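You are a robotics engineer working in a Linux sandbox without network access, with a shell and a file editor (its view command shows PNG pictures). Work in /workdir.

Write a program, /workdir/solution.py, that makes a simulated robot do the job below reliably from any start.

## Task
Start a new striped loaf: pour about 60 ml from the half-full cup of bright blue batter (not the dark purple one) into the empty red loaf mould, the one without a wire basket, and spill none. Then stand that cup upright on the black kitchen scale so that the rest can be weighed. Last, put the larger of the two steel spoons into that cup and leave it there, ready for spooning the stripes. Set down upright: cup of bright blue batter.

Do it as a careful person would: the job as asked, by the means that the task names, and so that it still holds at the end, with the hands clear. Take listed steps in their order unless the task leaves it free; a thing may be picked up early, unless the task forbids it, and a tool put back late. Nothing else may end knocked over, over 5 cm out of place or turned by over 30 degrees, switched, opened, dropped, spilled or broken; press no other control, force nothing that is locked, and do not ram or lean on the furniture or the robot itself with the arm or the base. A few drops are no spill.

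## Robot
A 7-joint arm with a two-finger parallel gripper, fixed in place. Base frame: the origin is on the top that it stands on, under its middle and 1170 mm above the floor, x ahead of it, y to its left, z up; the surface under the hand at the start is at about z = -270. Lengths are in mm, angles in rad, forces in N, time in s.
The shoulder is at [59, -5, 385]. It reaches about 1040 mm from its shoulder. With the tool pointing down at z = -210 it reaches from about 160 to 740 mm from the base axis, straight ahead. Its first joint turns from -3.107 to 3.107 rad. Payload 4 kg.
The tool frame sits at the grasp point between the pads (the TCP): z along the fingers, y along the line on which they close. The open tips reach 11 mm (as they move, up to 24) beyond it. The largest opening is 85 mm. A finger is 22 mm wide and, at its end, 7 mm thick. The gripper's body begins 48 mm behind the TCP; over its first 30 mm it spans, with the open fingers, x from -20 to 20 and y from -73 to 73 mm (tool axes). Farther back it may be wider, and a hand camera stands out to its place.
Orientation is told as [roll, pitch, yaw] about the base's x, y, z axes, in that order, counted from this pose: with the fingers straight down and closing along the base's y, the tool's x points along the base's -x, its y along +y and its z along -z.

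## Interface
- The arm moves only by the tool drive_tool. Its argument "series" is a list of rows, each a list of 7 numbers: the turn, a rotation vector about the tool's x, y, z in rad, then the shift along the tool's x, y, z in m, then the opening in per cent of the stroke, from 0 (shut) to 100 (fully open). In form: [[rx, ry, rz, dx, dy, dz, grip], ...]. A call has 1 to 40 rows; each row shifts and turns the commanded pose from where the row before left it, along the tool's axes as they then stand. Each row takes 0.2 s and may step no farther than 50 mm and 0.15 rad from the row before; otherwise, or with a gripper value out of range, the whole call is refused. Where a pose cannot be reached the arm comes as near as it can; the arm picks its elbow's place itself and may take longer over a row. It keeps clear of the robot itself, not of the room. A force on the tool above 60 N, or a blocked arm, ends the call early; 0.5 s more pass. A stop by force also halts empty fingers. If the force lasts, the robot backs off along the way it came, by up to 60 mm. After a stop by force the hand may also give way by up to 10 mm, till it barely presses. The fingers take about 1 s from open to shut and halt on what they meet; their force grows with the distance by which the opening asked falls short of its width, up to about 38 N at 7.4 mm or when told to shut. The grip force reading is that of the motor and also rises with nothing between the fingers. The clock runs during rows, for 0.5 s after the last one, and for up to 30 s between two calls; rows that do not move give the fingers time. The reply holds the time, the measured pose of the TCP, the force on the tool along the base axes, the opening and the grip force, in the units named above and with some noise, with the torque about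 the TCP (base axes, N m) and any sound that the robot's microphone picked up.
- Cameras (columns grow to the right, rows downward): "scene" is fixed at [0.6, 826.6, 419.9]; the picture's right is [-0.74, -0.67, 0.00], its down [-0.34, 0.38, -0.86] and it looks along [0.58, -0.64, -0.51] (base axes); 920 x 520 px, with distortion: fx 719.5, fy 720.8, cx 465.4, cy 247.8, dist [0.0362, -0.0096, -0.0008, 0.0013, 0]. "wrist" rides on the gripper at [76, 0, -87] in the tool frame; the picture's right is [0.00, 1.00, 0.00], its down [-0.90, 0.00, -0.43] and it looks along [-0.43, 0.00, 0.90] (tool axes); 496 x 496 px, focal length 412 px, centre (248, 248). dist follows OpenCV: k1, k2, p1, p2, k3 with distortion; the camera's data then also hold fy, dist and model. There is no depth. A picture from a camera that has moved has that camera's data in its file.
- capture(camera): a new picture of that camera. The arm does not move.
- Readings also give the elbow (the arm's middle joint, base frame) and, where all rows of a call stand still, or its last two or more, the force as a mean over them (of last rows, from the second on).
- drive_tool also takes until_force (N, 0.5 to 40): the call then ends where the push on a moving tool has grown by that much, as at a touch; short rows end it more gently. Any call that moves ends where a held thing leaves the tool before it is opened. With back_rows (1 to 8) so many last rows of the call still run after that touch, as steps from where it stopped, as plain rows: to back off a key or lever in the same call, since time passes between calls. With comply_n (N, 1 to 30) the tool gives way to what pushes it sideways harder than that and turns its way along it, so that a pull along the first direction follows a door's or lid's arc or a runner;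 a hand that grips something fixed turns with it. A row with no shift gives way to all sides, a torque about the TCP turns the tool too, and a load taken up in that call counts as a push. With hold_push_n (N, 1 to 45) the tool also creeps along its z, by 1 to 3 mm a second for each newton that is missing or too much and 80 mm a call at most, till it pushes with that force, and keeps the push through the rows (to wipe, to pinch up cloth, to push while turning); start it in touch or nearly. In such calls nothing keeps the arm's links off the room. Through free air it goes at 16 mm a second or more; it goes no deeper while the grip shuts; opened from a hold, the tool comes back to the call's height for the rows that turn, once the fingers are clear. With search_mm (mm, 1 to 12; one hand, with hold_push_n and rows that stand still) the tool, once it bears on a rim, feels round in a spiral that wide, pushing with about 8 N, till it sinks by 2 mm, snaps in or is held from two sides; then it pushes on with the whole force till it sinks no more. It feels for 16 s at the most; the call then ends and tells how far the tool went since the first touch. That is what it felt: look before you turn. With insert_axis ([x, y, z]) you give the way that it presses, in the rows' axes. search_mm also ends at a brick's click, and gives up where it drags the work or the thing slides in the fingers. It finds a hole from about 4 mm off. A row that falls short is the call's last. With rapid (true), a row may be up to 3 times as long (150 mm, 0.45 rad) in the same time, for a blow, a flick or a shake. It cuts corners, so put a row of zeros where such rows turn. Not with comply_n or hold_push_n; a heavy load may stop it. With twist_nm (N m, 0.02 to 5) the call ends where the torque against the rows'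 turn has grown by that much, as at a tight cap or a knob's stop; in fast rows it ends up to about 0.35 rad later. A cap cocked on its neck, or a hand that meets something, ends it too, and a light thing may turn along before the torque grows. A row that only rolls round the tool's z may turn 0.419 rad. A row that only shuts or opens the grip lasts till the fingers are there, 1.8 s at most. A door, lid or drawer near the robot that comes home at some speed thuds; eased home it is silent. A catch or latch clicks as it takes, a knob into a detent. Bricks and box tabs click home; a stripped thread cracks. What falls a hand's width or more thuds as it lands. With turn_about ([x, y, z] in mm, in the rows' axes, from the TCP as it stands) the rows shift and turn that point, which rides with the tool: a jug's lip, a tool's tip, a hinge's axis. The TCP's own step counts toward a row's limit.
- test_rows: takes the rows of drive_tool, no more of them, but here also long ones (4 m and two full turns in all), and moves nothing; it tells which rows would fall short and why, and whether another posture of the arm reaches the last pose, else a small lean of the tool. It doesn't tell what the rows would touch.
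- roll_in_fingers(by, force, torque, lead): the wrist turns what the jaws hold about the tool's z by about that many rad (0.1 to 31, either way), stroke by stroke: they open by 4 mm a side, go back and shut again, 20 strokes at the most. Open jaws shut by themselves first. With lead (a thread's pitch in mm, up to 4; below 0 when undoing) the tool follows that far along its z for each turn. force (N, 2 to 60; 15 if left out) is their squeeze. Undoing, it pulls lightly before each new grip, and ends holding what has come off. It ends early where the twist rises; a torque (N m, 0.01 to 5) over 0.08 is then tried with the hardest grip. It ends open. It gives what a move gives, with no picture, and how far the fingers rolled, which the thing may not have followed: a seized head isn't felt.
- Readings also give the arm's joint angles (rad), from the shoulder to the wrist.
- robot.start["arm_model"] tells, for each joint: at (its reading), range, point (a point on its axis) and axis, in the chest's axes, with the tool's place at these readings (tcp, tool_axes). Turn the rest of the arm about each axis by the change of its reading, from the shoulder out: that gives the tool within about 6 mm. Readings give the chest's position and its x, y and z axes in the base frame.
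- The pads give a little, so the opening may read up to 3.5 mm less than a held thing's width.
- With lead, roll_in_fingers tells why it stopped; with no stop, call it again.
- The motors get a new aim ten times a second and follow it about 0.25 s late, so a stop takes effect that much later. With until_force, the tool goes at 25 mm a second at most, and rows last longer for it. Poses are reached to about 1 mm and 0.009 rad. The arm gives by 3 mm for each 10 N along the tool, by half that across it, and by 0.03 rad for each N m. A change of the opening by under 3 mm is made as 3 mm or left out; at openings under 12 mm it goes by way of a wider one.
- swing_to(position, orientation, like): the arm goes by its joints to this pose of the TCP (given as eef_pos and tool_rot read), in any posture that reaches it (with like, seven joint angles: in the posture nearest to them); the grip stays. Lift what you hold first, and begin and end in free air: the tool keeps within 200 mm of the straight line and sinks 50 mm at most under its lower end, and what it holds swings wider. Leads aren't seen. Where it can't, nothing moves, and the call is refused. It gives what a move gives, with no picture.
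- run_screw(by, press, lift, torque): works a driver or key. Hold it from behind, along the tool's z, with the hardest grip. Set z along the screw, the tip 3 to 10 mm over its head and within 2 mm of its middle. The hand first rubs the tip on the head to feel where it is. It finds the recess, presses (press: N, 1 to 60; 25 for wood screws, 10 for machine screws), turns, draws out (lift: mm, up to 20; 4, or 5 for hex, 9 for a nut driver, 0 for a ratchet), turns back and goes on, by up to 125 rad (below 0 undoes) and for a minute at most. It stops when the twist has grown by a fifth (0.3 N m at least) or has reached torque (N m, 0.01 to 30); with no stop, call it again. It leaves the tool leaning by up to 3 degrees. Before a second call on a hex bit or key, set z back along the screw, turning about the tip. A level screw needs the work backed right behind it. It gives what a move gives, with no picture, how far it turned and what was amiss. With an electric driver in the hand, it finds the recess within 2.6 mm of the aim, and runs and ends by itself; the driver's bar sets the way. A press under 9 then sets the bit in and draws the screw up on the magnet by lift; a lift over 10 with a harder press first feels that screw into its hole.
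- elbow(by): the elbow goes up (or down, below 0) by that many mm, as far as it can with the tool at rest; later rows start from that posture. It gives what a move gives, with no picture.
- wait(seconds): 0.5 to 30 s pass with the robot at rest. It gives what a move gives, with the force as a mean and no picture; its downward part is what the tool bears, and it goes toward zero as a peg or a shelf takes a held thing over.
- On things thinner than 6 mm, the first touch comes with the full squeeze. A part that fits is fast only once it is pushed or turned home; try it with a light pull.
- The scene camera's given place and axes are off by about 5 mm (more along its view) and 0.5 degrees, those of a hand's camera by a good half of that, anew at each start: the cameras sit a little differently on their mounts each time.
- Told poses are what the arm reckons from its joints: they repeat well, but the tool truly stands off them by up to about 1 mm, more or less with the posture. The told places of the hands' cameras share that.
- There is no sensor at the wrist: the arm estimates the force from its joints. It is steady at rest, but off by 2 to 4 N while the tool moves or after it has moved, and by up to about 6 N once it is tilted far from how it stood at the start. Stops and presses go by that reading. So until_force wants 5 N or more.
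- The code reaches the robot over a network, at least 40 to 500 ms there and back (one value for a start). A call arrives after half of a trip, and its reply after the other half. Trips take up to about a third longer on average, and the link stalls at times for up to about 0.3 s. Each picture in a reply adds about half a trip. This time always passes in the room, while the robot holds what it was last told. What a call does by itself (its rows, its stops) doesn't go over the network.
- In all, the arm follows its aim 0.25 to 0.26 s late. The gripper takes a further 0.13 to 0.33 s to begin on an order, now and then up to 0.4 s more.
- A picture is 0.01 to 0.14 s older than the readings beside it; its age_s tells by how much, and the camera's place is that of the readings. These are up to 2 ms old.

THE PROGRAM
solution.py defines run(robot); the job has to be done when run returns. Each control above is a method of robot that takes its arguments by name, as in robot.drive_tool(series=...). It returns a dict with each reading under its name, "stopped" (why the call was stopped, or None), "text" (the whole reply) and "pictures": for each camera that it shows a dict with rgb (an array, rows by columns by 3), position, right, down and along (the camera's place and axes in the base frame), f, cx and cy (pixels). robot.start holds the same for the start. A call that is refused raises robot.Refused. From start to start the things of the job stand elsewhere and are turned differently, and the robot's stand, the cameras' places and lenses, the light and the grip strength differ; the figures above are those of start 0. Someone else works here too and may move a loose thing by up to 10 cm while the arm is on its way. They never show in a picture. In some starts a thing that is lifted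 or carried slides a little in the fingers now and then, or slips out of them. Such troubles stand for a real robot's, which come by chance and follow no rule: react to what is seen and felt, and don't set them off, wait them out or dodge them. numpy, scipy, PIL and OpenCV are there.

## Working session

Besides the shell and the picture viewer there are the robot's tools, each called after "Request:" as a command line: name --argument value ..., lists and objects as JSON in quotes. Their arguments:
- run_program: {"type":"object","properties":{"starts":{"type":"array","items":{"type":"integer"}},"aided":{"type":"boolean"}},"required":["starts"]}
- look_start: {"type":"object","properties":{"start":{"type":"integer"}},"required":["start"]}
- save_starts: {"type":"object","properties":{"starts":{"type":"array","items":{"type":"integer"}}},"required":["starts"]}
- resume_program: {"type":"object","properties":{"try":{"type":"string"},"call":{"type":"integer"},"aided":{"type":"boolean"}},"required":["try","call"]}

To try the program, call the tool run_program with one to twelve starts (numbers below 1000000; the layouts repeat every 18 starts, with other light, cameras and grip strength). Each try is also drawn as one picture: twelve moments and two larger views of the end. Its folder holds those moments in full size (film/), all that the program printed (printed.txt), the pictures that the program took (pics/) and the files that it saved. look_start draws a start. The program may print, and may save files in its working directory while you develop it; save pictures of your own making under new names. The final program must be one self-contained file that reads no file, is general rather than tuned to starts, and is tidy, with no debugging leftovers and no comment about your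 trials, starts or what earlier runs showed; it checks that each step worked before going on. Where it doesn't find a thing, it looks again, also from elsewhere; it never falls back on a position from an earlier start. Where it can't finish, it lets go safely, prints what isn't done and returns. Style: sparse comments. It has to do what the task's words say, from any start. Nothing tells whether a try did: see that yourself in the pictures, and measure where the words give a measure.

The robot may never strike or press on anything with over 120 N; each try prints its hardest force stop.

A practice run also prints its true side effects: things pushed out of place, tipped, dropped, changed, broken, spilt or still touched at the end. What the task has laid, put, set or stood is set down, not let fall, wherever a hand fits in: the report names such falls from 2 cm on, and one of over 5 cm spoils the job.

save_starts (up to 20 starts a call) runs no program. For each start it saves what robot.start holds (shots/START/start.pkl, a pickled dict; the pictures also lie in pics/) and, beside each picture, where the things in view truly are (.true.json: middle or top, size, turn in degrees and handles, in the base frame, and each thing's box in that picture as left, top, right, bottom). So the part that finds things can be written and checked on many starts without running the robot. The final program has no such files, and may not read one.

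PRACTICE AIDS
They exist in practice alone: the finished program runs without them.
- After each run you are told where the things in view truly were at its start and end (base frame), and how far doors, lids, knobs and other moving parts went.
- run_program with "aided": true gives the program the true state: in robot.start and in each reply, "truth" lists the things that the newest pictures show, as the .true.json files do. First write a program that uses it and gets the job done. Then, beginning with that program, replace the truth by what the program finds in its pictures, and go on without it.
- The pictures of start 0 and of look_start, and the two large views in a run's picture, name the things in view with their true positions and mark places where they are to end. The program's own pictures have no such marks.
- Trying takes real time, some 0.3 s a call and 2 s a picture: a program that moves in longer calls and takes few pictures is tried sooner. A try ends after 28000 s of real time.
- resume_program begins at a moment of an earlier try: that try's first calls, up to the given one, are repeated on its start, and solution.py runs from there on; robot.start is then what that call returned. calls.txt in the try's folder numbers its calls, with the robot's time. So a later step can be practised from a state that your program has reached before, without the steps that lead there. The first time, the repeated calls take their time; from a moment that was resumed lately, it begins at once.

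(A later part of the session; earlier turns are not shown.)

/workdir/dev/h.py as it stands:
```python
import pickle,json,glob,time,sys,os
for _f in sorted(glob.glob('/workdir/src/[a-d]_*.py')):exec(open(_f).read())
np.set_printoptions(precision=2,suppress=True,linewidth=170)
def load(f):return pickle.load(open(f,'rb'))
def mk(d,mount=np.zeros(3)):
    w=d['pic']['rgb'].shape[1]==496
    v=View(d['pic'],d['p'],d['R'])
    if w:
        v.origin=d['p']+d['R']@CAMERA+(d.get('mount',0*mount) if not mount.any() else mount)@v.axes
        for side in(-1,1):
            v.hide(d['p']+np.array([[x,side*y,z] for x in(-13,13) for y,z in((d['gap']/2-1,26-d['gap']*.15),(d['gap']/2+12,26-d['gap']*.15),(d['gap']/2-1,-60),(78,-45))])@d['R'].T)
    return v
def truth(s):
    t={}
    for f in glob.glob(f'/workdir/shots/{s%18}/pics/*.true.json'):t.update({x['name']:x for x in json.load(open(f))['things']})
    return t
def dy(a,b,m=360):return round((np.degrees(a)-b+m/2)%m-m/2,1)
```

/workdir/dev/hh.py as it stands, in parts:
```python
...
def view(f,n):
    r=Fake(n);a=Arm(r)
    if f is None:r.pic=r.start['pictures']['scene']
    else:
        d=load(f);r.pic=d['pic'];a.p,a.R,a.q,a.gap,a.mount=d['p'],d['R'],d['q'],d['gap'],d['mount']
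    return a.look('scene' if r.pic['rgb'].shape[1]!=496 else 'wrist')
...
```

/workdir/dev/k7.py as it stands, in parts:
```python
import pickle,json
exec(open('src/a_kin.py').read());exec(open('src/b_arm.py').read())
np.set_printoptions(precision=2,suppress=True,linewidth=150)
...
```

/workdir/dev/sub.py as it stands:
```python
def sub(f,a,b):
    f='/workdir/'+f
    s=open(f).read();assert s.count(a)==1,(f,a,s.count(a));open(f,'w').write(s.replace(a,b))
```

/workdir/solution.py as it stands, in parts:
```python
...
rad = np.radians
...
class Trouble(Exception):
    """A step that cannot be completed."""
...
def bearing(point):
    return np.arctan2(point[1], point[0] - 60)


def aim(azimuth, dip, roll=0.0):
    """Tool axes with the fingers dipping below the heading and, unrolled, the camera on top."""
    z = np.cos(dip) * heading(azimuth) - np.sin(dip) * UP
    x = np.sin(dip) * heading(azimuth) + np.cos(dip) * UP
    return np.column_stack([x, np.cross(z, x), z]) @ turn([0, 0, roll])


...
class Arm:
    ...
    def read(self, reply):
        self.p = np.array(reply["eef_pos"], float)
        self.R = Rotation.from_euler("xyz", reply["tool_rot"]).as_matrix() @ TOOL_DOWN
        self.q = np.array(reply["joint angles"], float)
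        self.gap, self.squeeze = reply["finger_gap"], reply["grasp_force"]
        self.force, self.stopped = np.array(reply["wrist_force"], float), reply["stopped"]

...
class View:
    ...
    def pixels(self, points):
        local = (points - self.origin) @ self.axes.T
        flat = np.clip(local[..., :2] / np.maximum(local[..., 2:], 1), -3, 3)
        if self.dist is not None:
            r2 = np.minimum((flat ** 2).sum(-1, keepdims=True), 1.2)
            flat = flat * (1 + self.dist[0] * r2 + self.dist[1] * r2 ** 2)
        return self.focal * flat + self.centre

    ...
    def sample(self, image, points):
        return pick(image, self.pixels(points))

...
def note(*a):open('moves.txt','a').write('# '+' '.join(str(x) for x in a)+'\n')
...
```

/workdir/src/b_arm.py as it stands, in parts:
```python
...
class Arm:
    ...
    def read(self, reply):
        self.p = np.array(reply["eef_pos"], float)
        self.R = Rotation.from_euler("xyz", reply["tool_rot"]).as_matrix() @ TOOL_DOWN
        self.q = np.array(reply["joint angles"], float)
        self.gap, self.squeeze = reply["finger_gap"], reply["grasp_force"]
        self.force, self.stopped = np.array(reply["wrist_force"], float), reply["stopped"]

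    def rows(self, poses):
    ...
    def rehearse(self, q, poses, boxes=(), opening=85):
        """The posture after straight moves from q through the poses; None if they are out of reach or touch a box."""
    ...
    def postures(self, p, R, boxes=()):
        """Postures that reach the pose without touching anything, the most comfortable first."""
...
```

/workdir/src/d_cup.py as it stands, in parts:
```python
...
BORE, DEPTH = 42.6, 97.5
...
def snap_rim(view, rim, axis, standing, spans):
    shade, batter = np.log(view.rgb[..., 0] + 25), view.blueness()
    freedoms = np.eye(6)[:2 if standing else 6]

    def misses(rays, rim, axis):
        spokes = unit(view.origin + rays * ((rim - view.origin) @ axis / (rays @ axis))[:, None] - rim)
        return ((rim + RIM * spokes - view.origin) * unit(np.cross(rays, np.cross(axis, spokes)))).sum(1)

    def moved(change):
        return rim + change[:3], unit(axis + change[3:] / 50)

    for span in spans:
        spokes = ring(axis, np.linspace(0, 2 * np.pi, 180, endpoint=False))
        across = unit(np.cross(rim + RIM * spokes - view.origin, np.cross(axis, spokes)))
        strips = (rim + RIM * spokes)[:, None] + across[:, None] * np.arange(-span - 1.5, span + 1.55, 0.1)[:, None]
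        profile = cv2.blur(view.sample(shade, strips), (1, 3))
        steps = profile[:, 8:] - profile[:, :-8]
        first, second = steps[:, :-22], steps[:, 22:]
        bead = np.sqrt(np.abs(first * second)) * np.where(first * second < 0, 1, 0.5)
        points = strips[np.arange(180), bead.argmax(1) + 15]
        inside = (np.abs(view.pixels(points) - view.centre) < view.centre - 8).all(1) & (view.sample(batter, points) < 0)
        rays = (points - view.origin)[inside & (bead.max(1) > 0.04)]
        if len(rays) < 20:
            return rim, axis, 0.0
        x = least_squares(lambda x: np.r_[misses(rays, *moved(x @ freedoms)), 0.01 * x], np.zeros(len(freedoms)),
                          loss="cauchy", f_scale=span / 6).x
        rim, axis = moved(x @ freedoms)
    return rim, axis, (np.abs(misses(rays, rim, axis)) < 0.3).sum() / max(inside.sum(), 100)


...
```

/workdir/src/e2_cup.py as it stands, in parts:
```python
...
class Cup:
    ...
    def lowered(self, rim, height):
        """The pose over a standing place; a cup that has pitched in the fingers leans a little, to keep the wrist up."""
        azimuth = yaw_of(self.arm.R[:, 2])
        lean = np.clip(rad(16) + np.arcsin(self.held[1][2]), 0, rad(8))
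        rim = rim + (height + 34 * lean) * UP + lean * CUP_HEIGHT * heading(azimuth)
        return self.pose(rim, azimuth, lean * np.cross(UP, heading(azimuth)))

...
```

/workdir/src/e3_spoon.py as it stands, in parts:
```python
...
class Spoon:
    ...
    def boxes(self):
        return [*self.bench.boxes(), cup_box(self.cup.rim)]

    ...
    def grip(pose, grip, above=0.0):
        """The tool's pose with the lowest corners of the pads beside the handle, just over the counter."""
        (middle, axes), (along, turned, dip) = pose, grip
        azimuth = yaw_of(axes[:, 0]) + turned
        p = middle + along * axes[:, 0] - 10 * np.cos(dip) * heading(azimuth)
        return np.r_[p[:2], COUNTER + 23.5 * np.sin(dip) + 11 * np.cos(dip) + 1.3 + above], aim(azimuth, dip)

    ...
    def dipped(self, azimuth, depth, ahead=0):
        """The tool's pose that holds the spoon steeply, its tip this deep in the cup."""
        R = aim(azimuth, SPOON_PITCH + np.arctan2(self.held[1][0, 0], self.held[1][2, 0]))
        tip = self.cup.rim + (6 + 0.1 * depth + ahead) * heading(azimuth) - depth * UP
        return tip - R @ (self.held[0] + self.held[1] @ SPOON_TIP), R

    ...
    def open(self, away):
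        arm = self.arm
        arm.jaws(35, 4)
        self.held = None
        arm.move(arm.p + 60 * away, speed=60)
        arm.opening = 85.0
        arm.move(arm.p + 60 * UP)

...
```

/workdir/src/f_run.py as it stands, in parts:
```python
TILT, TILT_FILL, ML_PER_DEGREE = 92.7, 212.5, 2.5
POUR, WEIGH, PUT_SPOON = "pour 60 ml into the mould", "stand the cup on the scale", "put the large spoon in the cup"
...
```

```bash
cd /workdir; cat src/e3_spoon.py src/f_run.py; cat dev/disp.py; cat build.sh
```

```text
SPOON_PITCH, HOVER = rad(65), 135.0
STAGES = np.array([(400, 480, COUNTER), (340, 480, COUNTER), (470, 545, COUNTER), (370, 565, COUNTER)])
# Grips: the place along the spoon, the hand's heading from that of the bowl, and its dip.
LAST_GRIP = (-42, 0, rad(45))
SHIFT_GRIPS = [(0, turned, rad(dip)) for dip in (90, 70, 58, 46, 38) for turned in (0, np.pi)] + [LAST_GRIP]
SKEWS = [0, 12, -12, 24, -24, 34, -34]
FINGERTIPS = np.array([11, 7, 23.5])


class Spoon:
    """The large spoon; a pose of it is its middle and its axes, the first of which points to the bowl."""

    def __init__(self, bench, cup):
        self.bench, self.arm, self.cup = bench, bench.arm, cup
        self.near = self.held = self.way_back = None

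    def boxes(self):
        return [*self.bench.boxes(), cup_box(self.cup.rim)]

    def locate(self):
        for view in self.bench.views("spoon", self.near):
            for box in self.boxes():
                view.hide(box.corners())
            xy, yaw, score = find_spoon(view)
            if score > 0.3:
                pose, fit = self.refine(view, (np.r_[xy, COUNTER], turn(yaw * UP)))
                if score + fit > 0.85:
                    self.near = xy
                    return pose[0], turn(yaw_of(pose[1][:, 0]) * UP)
        return None

    @staticmethod
    def refine(view, pose):
        return fit_spoon(view, pose, np.array([0, 0, 10]), np.array([6, 6, 0, 0.42, 0, 0.075]))

    @staticmethod
    def grip(pose, grip, above=0.0):
        """The tool's pose with the lowest corners of the pads beside the handle, just over the counter."""
        (middle, axes), (along, turned, dip) = pose, grip
        azimuth = yaw_of(axes[:, 0]) + turned
        p = middle + along * axes[:, 0] - 10 * np.cos(dip) * heading(azimuth)
        return np.r_[p[:2], COUNTER + 23.5 * np.sin(dip) + 11 * np.cos(dip) + 1.3 + above], aim(azimuth, dip)

    def plan(self, pose, grips, skews, shares):
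        """A grip and a way, low over the counter, that bring the spoon near and turn its bowl away from the robot.

        At the limit of its reach the hand comes askew, and the closing pads swing the spoon into line.
        """
        arm, boxes, (middle, axes) = self.arm, self.boxes(), pose
        front = max(600, (middle + SPOON @ axes.T)[:, 1].max() - 10)
        for skew, share, stage in product(rad(skews), shares, STAGES):
            opening = 34 + 20 * abs(np.tan(skew))
            swivel = share * wrap(bearing(stage) - yaw_of(axes[:, 0]) - skew)
            way = [(middle + k * (stage - middle), turn(k * swivel * UP) @ axes) for k in np.linspace(0, 1, 6)]
            outlines = np.array([p + SPOON @ (turn(skew * UP) @ R).T for p, R in way[1:]])
            if min(box.distance(outlines).min() for box in boxes) < 12 or outlines[-1, :, 1].max() > front:
                continue
            for grip in np.array(grips) + [0, skew, 0]:
                poses = [self.grip(way[0], grip)] + [self.grip(step, grip, 8) for step in way]
                for hover in arm.postures(*self.grip(way[0], grip, HOVER), boxes):
                    if arm.rehearse(hover, poses, boxes, opening) is not None:
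                        note('plan', np.degrees(skew).round(), share, stage, round(np.degrees(swivel)), grip[0], np.degrees(grip[1:]))
                        return grip, opening, hover, poses[2:]
        return None

    def fetch(self, pose, grip, opening, hover, way):
        arm = self.arm
        arm.go(hover)
        clear = (h for h in (45, 65, 90) if arm.rehearse(hover, [self.grip(pose, grip, h - 8)], self.boxes()) is not None)
        arm.glide(*self.grip(pose, grip, next(clear, HOVER)))
        pose, fit = self.refine(arm.look(), pose)
        if fit < 0.33:
            raise Setback("the spoon is no longer where it lay")
        arm.jaws(opening)
        arm.glide(*self.grip(pose, grip, 8), speed=60)
        arm.move(*self.grip(pose, grip), speed=15, until_force=8)
        arm.jaws(0, 4)
        self.held, self.way_back = (arm.R.T @ (pose[0] - arm.p), arm.R.T @ pose[1]), None
        if arm.gap < 1.2:
            raise Setback("the fingers missed the spoon")
        arm.glide(arm.p + 8 * UP, speed=30)
        for step in way:
            arm.glide(*step, speed=120, spin=0.7)
            self.near = arm.p

    def plan_drag(self, pose):
        """A posture over one end of the spoon, the pose that presses the shut fingers on it, and a clear shift."""
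        arm, boxes, (middle, axes) = self.arm, self.boxes(), pose
        outline = middle + SPOON @ axes.T
        least = min(12, *(box.distance(outline).min() - 1 for box in boxes))
        for along, roll, dip, skew in product((68, 80, -75), rad([0, -90, 90]), rad([70, 58, 46, 38]), range(17)):
            spot = middle + along * axes[:, 0]
            R = aim(bearing(spot) + rad(6) * (-1) ** skew * ((skew + 1) // 2), dip, roll)
            p = spot + 4 * UP + R @ (np.sign(R[2].round(1)) * FINGERTIPS)
            for hover, stage in product(arm.postures(p + HOVER * UP, R, boxes), STAGES):
                shift = 110 * unit(stage - middle)
                way = outline + np.linspace(0, shift, 8)[:, None]
                if (min(box.distance(way).min() for box in boxes) > least
                        and arm.rehearse(hover, [(p, R), (p + shift, R)], boxes, 0) is not None):
                    note('drag', along, np.degrees([roll, dip]), skew, shift)
                    return hover, (p, R), shift
        raise Trouble("the spoon is out of reach")

    def drag(self, hover, pressed, shift):
        arm, (p, R) = self.arm, pressed
        arm.go(hover)
        arm.jaws(0)
        arm.glide(p + 18 * UP, R, speed=80)
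        arm.move(p - 3 * UP, speed=8, until_force=6)
        arm.move(arm.p + shift - 1.5 * UP, speed=50)
        self.near = self.near + shift[:2]
        arm.move(arm.p + HOVER * UP)
        arm.jaws(85)

    def check(self):
        """See how the spoon sits in the fingers; it must still be held by its edges."""
        arm = self.arm
        if arm.gap < 6:
            raise Setback("the spoon has turned in the fingers")
        view = arm.look()
        (middle, axes), fit = fit_spoon(view, (arm.p + arm.R @ self.held[0], arm.R @ self.held[1]),
                                        np.array([LAST_GRIP[0], 0, 7]), np.array([8, 0.5, 0, 0.21, 0.25, 0.05]))
        if fit < 0.35:
            raise Setback("the spoon has slid in the fingers")
        self.held = arm.R.T @ (middle - arm.p), arm.R.T @ axes
        return view

    def dipped(self, azimuth, depth, ahead=0):
        """The tool's pose that holds the spoon steeply, its tip this deep in the cup."""
        R = aim(azimuth, SPOON_PITCH + np.arctan2(self.held[1][0, 0], self.held[1][2, 0]))
        tip = self.cup.rim + (6 + 0.1 * depth + ahead) * heading(azimuth) - depth * UP
        return tip - R @ (self.held[0] + self.held[1] @ SPOON_TIP), R

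    def approach(self):
        """The heading and the posture over the cup that are the shortest clear swing away."""
        arm, options = self.arm, []
        for azimuth in bearing(self.cup.rim) + rad(np.arange(55, 120, 15)):
            for hover in arm.postures(*self.dipped(azimuth, -45, 45)):
                room = min(arm.clearance(q, self.boxes()) for q in np.linspace(arm.q, hover, 14))
                if room > 10 and arm.rehearse(hover, [self.dipped(azimuth, depth) for depth in (-20, DEPTH)]) is not None:
                    options.append((min(room, 40) - 20 * np.abs(hover - arm.q).sum(), azimuth, hover))
        if not options:
            raise Setback("the spoon cannot be brought over the cup from here")
        return max(options, key=lambda option: option[0])[1:]

    def sight_cup(self, view):
        rim, _, seen = fit_rim(view, self.cup.rim, UP, standing=True)
        note('sight', rim - self.cup.rim, round(seen, 2))
        if seen < 0.4:
            raise Setback("the cup is no longer where it stood")
        self.cup.rim = rim

    def take(self):
        """Lay the spoon down in a better place until the grip that serves for the cup is possible; False if it is gone."""
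        for _ in range(7):
            pose = self.locate()
            if pose is None:
                return False
            plan = self.plan(pose, [LAST_GRIP], [0], [1])
            if plan:
                self.fetch(pose, *plan)
                return True
            plan = self.plan(pose, SHIFT_GRIPS, SKEWS, [1, 0.75, 0.5, 0])
            if plan:
                self.fetch(pose, *plan)
                self.let_go()
            else:
                self.drag(*self.plan_drag(pose))
        raise Trouble("the spoon could not be brought within reach")

    def put_in_cup(self):
        arm = self.arm
        self.check()
        arm.glide(arm.p + 110 * UP)
        azimuth, hover = self.approach()
        self.way_back = arm.q
        arm.swing(hover)
        self.sight_cup(self.check())
        arm.glide(*self.dipped(azimuth, -20), speed=70)
        arm.glide(*self.dipped(azimuth, 45), speed=50)
        arm.move(*self.dipped(azimuth, DEPTH - 11), speed=20, until_force=6)
        self.open(-arm.R[:, 2])

    def in_cup(self, view):
        self.sight_cup(view)
        return handle_score(view, self.cup.rim) > 0.46

    def open(self, away):
        arm = self.arm
        arm.jaws(35, 4)
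        self.held = None
        arm.move(arm.p + 60 * away, speed=60)
        arm.opening = 85.0
        arm.move(arm.p + 60 * UP)

    def let_go(self):
        """Lay the spoon on the counter, if it is still in the hand."""
        arm = self.arm
        if arm.gap > 1.2:
            if self.way_back is not None:
                arm.move(np.r_[arm.p[:2], max(arm.p[2], 25)])
                arm.swing(self.way_back)
            low = np.abs(arm.R[2]) @ FINGERTIPS
            arm.move(np.r_[arm.p[:2], COUNTER + low + 9], speed=100)
            arm.move(np.r_[arm.p[:2], COUNTER + low + 1.3], speed=15, until_force=6)
        self.open(UP)


TILT, TILT_FILL, ML_PER_DEGREE = 92.7, 212.5, 2.5
POUR, WEIGH, PUT_SPOON = "pour 60 ml into the mould", "stand the cup on the scale", "put the large spoon in the cup"


class Job:
    def __init__(self, robot):
        self.arm = Arm(robot)
        self.bench = Bench(self.arm)
        self.cup = Cup(self.bench)
        self.spoon = Spoon(self.bench, self.cup)
        self.done = dict.fromkeys((POUR, WEIGH, PUT_SPOON), False)

    def let_go(self):
        for thing in (self.cup, self.spoon):
            if thing.held:
                return thing.let_go()
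        self.arm.move(np.r_[self.arm.p[:2], max(self.arm.p[2], -70)])
        self.arm.jaws(85)

    def attempt(self, step, *arguments):
        for _ in range(10):
            try:
                return step(*arguments)
            except Setback as setback:
                print(f"Trying again: {setback}.")
                self.let_go()
        raise Trouble("it went wrong too often")

    def pour(self, extra):
        """Tilting to the same angle again adds next to nothing, so a pour that was cut short can be repeated."""
        self.done[WEIGH] = False
        self.cup.take()
        self.cup.bring_to_mould()
        self.cup.pour(TILT + np.clip((TILT_FILL - self.cup.filled) / ML_PER_DEGREE, -12, 12) + extra)

    def weigh(self):
        cup = self.cup
        self.done[WEIGH] = not cup.held and cup.on_pan()
        if not self.done[WEIGH]:
            if not cup.held:
                cup.take()
            cup.bring_to_scale()
            cup.stand(self.bench.pan())
            self.done[WEIGH] = cup.on_pan()
        if not self.done[WEIGH]:
            raise Setback("the cup is not on the pan")

    def put_spoon(self):
        spoon = self.spoon
        if spoon.near is not None:
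            self.weigh()
        if spoon.take():
            spoon.put_in_cup()
            if not spoon.in_cup(self.arm.look()):
                raise Setback("the spoon is not in the cup")
        elif not spoon.in_cup(self.cup.locate()):
            raise Trouble("the large spoon was not found")

    def work(self):
        self.arm.get_ready()
        self.bench.survey()
        extra = 0.0
        for _ in range(3):
            self.attempt(self.pour, extra)
            self.attempt(self.weigh)
            amount = self.attempt(self.bench.poured)
            note('pool', round(amount, 1), 'V0', round(self.cup.filled, 1))
            if amount > 40:
                self.done[POUR] = True
                break
            extra += min((56 - amount) / ML_PER_DEGREE, 10)
        self.attempt(self.put_spoon)
        self.done[PUT_SPOON] = True


def run(robot):
    job = Job(robot)
    try:
        job.work()
    except (Trouble, robot.Refused) as trouble:
        print(f"Stopping: {trouble}.")
        with suppress(Trouble, robot.Refused):
            job.let_go()
    undone = [step for step, done in job.done.items() if not done]
    print(f"Not done: {'; '.join(undone)}." if undone else "Done.")
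exec(open('/workdir/dev/h.py').read())
ims=[]
for f in sys.argv[1:]:
    d=load(f);v=mk(d);s=int(f.split('start')[1].split('/')[0]);P=np.array(truth(s)['kitchen scale pan']['top'])
    u,w=np.meshgrid(np.arange(-50,50,.5),np.arange(80,125,.5))
    im=cv2.remap(v.rgb,v.pixels(P+np.stack([-u,w,0*u],-1)).astype(np.float32),None,cv2.INTER_CUBIC)[...,::-1].clip(0,255).astype(np.uint8).copy()
    cv2.putText(im,f[5:].replace('start','s')[:10],(2,12),0,.45,(0,255,255),1);ims.append(im)
while len(ims)%6:ims.append(0*ims[0])
cv2.imwrite('/tmp/m.png',np.vstack([np.hstack(ims[i:i+6]) for i in range(0,len(ims),6)]))
#!/bin/sh
cd /workdir && cat src/*.py dev/log.py dev/$1.py > solution.py
if [ -n "$2" ]; then echo "STATE='$(base64 -w0 $2)'" >> solution.py; fi
python3 -c "import ast;ast.parse(open('solution.py').read())"
```

```bash
cd /workdir; python3 dev/disp.py runs/029*/*on_pan*_w.pkl; ls runs/029*/*on_pan*
```

```text
runs/029_start65/22_on_pan.locate_w.pkl
runs/029_start65/38_on_pan.locate_w.pkl
runs/029_start65/42_on_pan.locate_w.pkl
runs/029_start71/22_on_pan.locate_w.pkl
runs/029_start71/38_on_pan.locate_w.pkl
```

View /tmp/m.png

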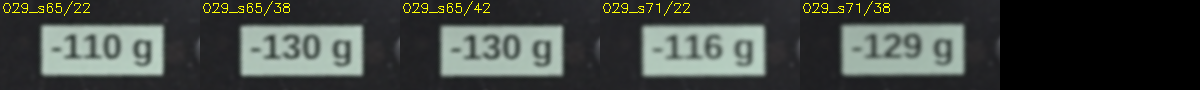

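```bash
cd /workdir; grep "# pool" runs/02[5-9]*/moves.txt; python3 dev/disp.py $(for d in runs/026* runs/028*; do ls $d/*on_pan*_w.pkl 2>/dev/null| head -2; done)
```

```text
runs/026_start54/moves.txt:# pool 54.6 V0 211.6
runs/026_start56/moves.txt:# pool 54.0 V0 210.7
runs/026_start57/moves.txt:# pool 55.4 V0 213.5
runs/026_start59/moves.txt:# pool 54.7 V0 213.5
runs/026_start60/moves.txt:# pool 61.2 V0 211.6
runs/026_start64/moves.txt:# pool 59.8 V0 211.6
runs/026_start69/moves.txt:# pool 56.4 V0 209.8
runs/026_start70/moves.txt:# pool 54.2 V0 210.7
runs/028_start57/moves.txt:# pool 51.4 V0 213.5
runs/028_start58/moves.txt:# pool 44.1 V0 212.6
runs/028_start60/moves.txt:# pool 48.6 V0 210.7
runs/029_start65/moves.txt:# pool 4.8 V0 209.8
runs/029_start65/moves.txt:# pool 48.6 V0 209.8
runs/029_start71/moves.txt:# pool 22.4 V0 209.8
runs/029_start71/moves.txt:# pool 42.4 V0 209.8
```

View /tmp/m.png

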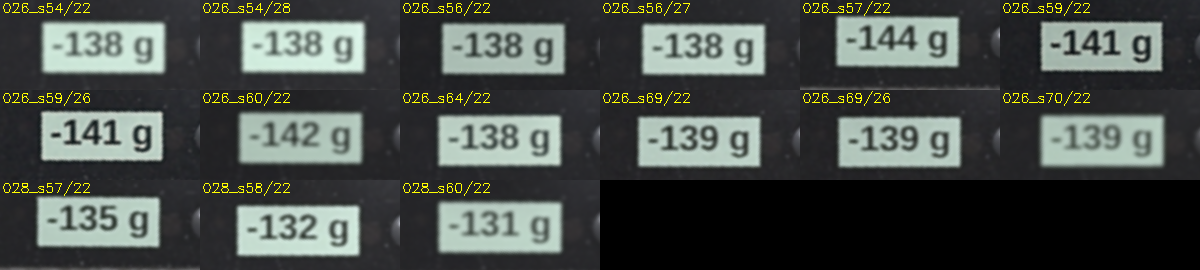

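```bash
cd /workdir; cp -r src old/src_029; cat > /tmp/ed.py <<'EOF'
exec(open('dev/sub.py').read())
import re
for f in ('src/e3_spoon.py','src/f_run.py'):
    t=open(f).read()
    open(f,'w').write(''.join(l for l in t.splitlines(True) if not l.strip().startswith('note(')))
sub('src/e3_spoon.py','''        for along, roll, dip, skew in product((68, 80, -75), rad([0, -90, 90]), rad([70, 58, 46, 38]), range(17)):
            spot = middle + along * axes[:, 0]
            R = aim(bearing(spot) + rad(6) * (-1) ** skew * ((skew + 1) // 2), dip, roll)
''','''        skews = rad(sorted(range(-48, 49, 6), key=abs))
        for along, roll, dip, skew in product((68, 80, -75), rad([0, -90, 90]), rad([70, 58, 46, 38]), skews):
            spot = middle + along * axes[:, 0]
            R = aim(bearing(spot) + skew, dip, roll)
''')
sub('src/f_run.py','''            if amount > 40:
                self.done[POUR] = True
                break
            extra += min((56 - amount) / ML_PER_DEGREE, 10)
''','''            if amount > 47:
                break
            extra += min((57 - amount) / ML_PER_DEGREE, 10)
        else:
            raise Trouble("too little batter is in the mould")
        self.done[POUR] = True
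''')
EOF
python3 /tmp/ed.py; printf '#!/bin/sh\ncd /workdir && cat src/*.py > solution.py && python3 -c "import ast;ast.parse(open(\x27solution.py\x27).read())"\n' > final.sh; chmod +x final.sh; ./final.sh; grep -n "note\|open(" solution.py; awk 'length>120{print FILENAME": "FNR": "length}' solution.py; python3 -m pyflakes solution.py 2>&1 | head; wc solution.py
python3 - <<'EOF'
import ast,re
t=open('/workdir/solution.py').read()
tree=ast.parse(t)
names=set()
for n in ast.walk(tree):
    if isinstance(n,(ast.FunctionDef,ast.ClassDef)): names.add(n.name)
    if isinstance(n,ast.Name) and isinstance(n.ctx,ast.Store): names.add(n.id)
    if isinstance(n,ast.Attribute) and isinstance(n.ctx,ast.Store): names.add(n.attr)
    if isinstance(n,ast.alias): names.add(n.asname or n.name)
print([n for n in names if len(re.findall(r'\b'+n+r'\b',t))<2])
EOF
```

```text
714:        """Whether the mould or the scale has been moved; if so, its new place is noted. The cup's rim is given."""
896:        self.open()
905:    def open(self):
915:            return self.open()
1102:        self.open(-arm.R[:, 2])
1108:    def open(self, away):
1126:        self.open(UP)
solution.py: 552: 121
solution.py: 883: 121
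solution.py: 990: 122
solution.py: 1061: 122
solution.py: 1074: 123
python3.13: No module named pyflakes
 1214  6826 55071 solution.py
['force', 'run']
```

```bash
cd /workdir; cat > /tmp/ed.py <<'EOF'
exec(open('dev/sub.py').read())
for f in ('src/e2_cup.py','src/e3_spoon.py'):
    t=open(f).read()
    open(f,'w').write(t.replace('self.open(','self.release(').replace('def open(','def release('))
sub('src/b_arm.py','''        self.gap, self.squeeze = reply["finger_gap"], reply["grasp_force"]
        self.force, self.stopped = np.array(reply["wrist_force"], float), reply["stopped"]
''','''        self.gap, self.squeeze, self.stopped = reply["finger_gap"], reply["grasp_force"], reply["stopped"]
''')
sub('src/d_cup.py','''        inside = (np.abs(view.pixels(points) - view.centre) < view.centre - 8).all(1) & (view.sample(batter, points) < 0)
''','''        inside = (np.abs(view.pixels(points) - view.centre) < view.centre - 8).all(1)
        inside &= view.sample(batter, points) < 0
''')
sub('src/e2_cup.py','''"""The pose over a standing place; a cup that has pitched in the fingers leans a little, to keep the wrist up."""''',
'''"""The pose over a standing place; a cup pitched in the fingers leans a little, to keep the wrist up."""''')
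sub('src/e3_spoon.py','''        clear = (h for h in (45, 65, 90) if arm.rehearse(hover, [self.grip(pose, grip, h - 8)], self.boxes()) is not None)
''','''        clear = (height for height in (45, 65, 90)
                 if arm.rehearse(hover, [self.grip(pose, grip, height - 8)], self.boxes()) is not None)
''')
sub('src/e3_spoon.py','''            for hover in arm.postures(*self.dipped(azimuth, -45, 45)):
''','''            way = [self.dipped(azimuth, depth) for depth in (-20, DEPTH)]
            for hover in arm.postures(*self.dipped(azimuth, -45, 45)):
''')
sub('src/e3_spoon.py','''arm.rehearse(hover, [self.dipped(azimuth, depth) for depth in (-20, DEPTH)]) is not None:''','''arm.rehearse(hover, way) is not None:''')
sub('src/e3_spoon.py','''"""Lay the spoon down in a better place until the grip that serves for the cup is possible; False if it is gone."""''',
'''"""Move the spoon to a better place until the grip that serves for the cup is possible; False if it is gone."""''')
EOF
python3 /tmp/ed.py; ./final.sh; grep -n "note(\|open(\|\.force" solution.py; awk 'length>120{print FILENAME": "FNR": "length}' solution.py; python3 -c "
import importlib.util
s=importlib.util.spec_from_file_location('s','solution.py');m=importlib.util.module_from_spec(s);s.loader.exec_module(m);print(m.TILT)"; grep -n "force" dev/log.py | head; md5sum solution.py
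```

```text
92.7
32:    open('moves.txt','a').write(f"{r['clock']} {_who(2)} {self.p.round(1)} q{self.q} F{self.force} gap {self.gap} {self.squeeze} {self.stopped or ''} {extra or ''}\n")
5530f436084ff5ed0f2a9d6a8922dac3  solution.py
```

```bash
cd /workdir; sed -i "s/F{self.force}/F{r['wrist_force']}/" dev/log.py; cat dev/log.py | sed -n 1,60p
```

```text
import pickle as _pk, sys as _sys
np.set_printoptions(precision=2,suppress=True,linewidth=170)
_N=[0];_LAST={}
class _Spy:
    def __init__(s,robot):s._r=robot
    def __getattr__(s,k):return getattr(s._r,k)
    def capture(s,camera):
        r=s._r.capture(camera=camera);_LAST['r']=r;return r
_init=Arm.__init__
def _init2(self,robot):_init(self,_Spy(robot))
Arm.__init__=_init2
_look=Arm.look
def _who(k):
    f=_sys._getframe(k);out=[]
    while f and f.f_code.co_name!='run':
        if f.f_code.co_name not in('peer','views','follow','move','glide','swing','go','<genexpr>'):out.append(f.f_code.co_name)
        f=f.f_back
    return '.'.join(out[:2][::-1]) or 'run'
def note(*a):open('moves.txt','a').write('# '+' '.join(str(x) for x in a)+'\n')
def _look2(self,camera='wrist'):
    v=_look(self,camera);r=_LAST['r']
    name=f'{_N[0]:02d}_{_who(2)}_{camera[0]}';_N[0]+=1;note(name)
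    _pk.dump(dict(pic=r['pictures'][camera],p=self.p,R=self.R,q=self.q,truth=r.get('truth'),gap=self.gap,mount=self.mount),open(name+'.pkl','wb'))
    return v
Arm.look=_look2
_read=Arm.read
def _read2(self,r):
    _read(self,r);self.reply=r
    extra=[l for l in r.get('text','').split('\n') if any(w in l for w in('sound','leant','short','heard','thud'))]
    open('moves.txt','a').write(f"{r['clock']} {_who(2)} {self.p.round(1)} q{self.q} F{r['wrist_force']} gap {self.gap} {self.squeeze} {self.stopped or ''} {extra or ''}\n")
Arm.read=_read2
def _spy(name):
    f=globals()[name]
    def g(*a,**k):
        o=f(*a,**k)
        note(name,*[(x.middle,round(np.degrees(x.yaw),1)) if isinstance(x,Box) else np.round(x,2) for x in (o if isinstance(o,tuple) else [o])]);return o
    globals()[name]=g
for _n in('find_mount','find_mould','find_scale','find_cup','find_spoon','track_rim','handle_score'):_spy(_n)
_CALLS=[0]
def _getattr(s,k):
    a=getattr(s._r,k)
    if k in('drive_tool','swing_to','elbow','wait','test_rows'):
        def f(*x,**y):_CALLS[0]+=1;return a(*x,**y)
        return f
    return a
_Spy.__getattr__=_getattr
def _cap(s,camera):
    _CALLS[0]+=1;r=s._r.capture(camera=camera);_LAST['r']=r;return r
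_Spy.capture=_cap
_fs=fit_spoon
def fit_spoon(*a):
    o=_fs(*a);note('fit_spoon',o[0][0].round(1),Rotation.from_matrix(o[0][1]).as_euler('xyz',degrees=True).round(1),round(o[1],2));return o
```

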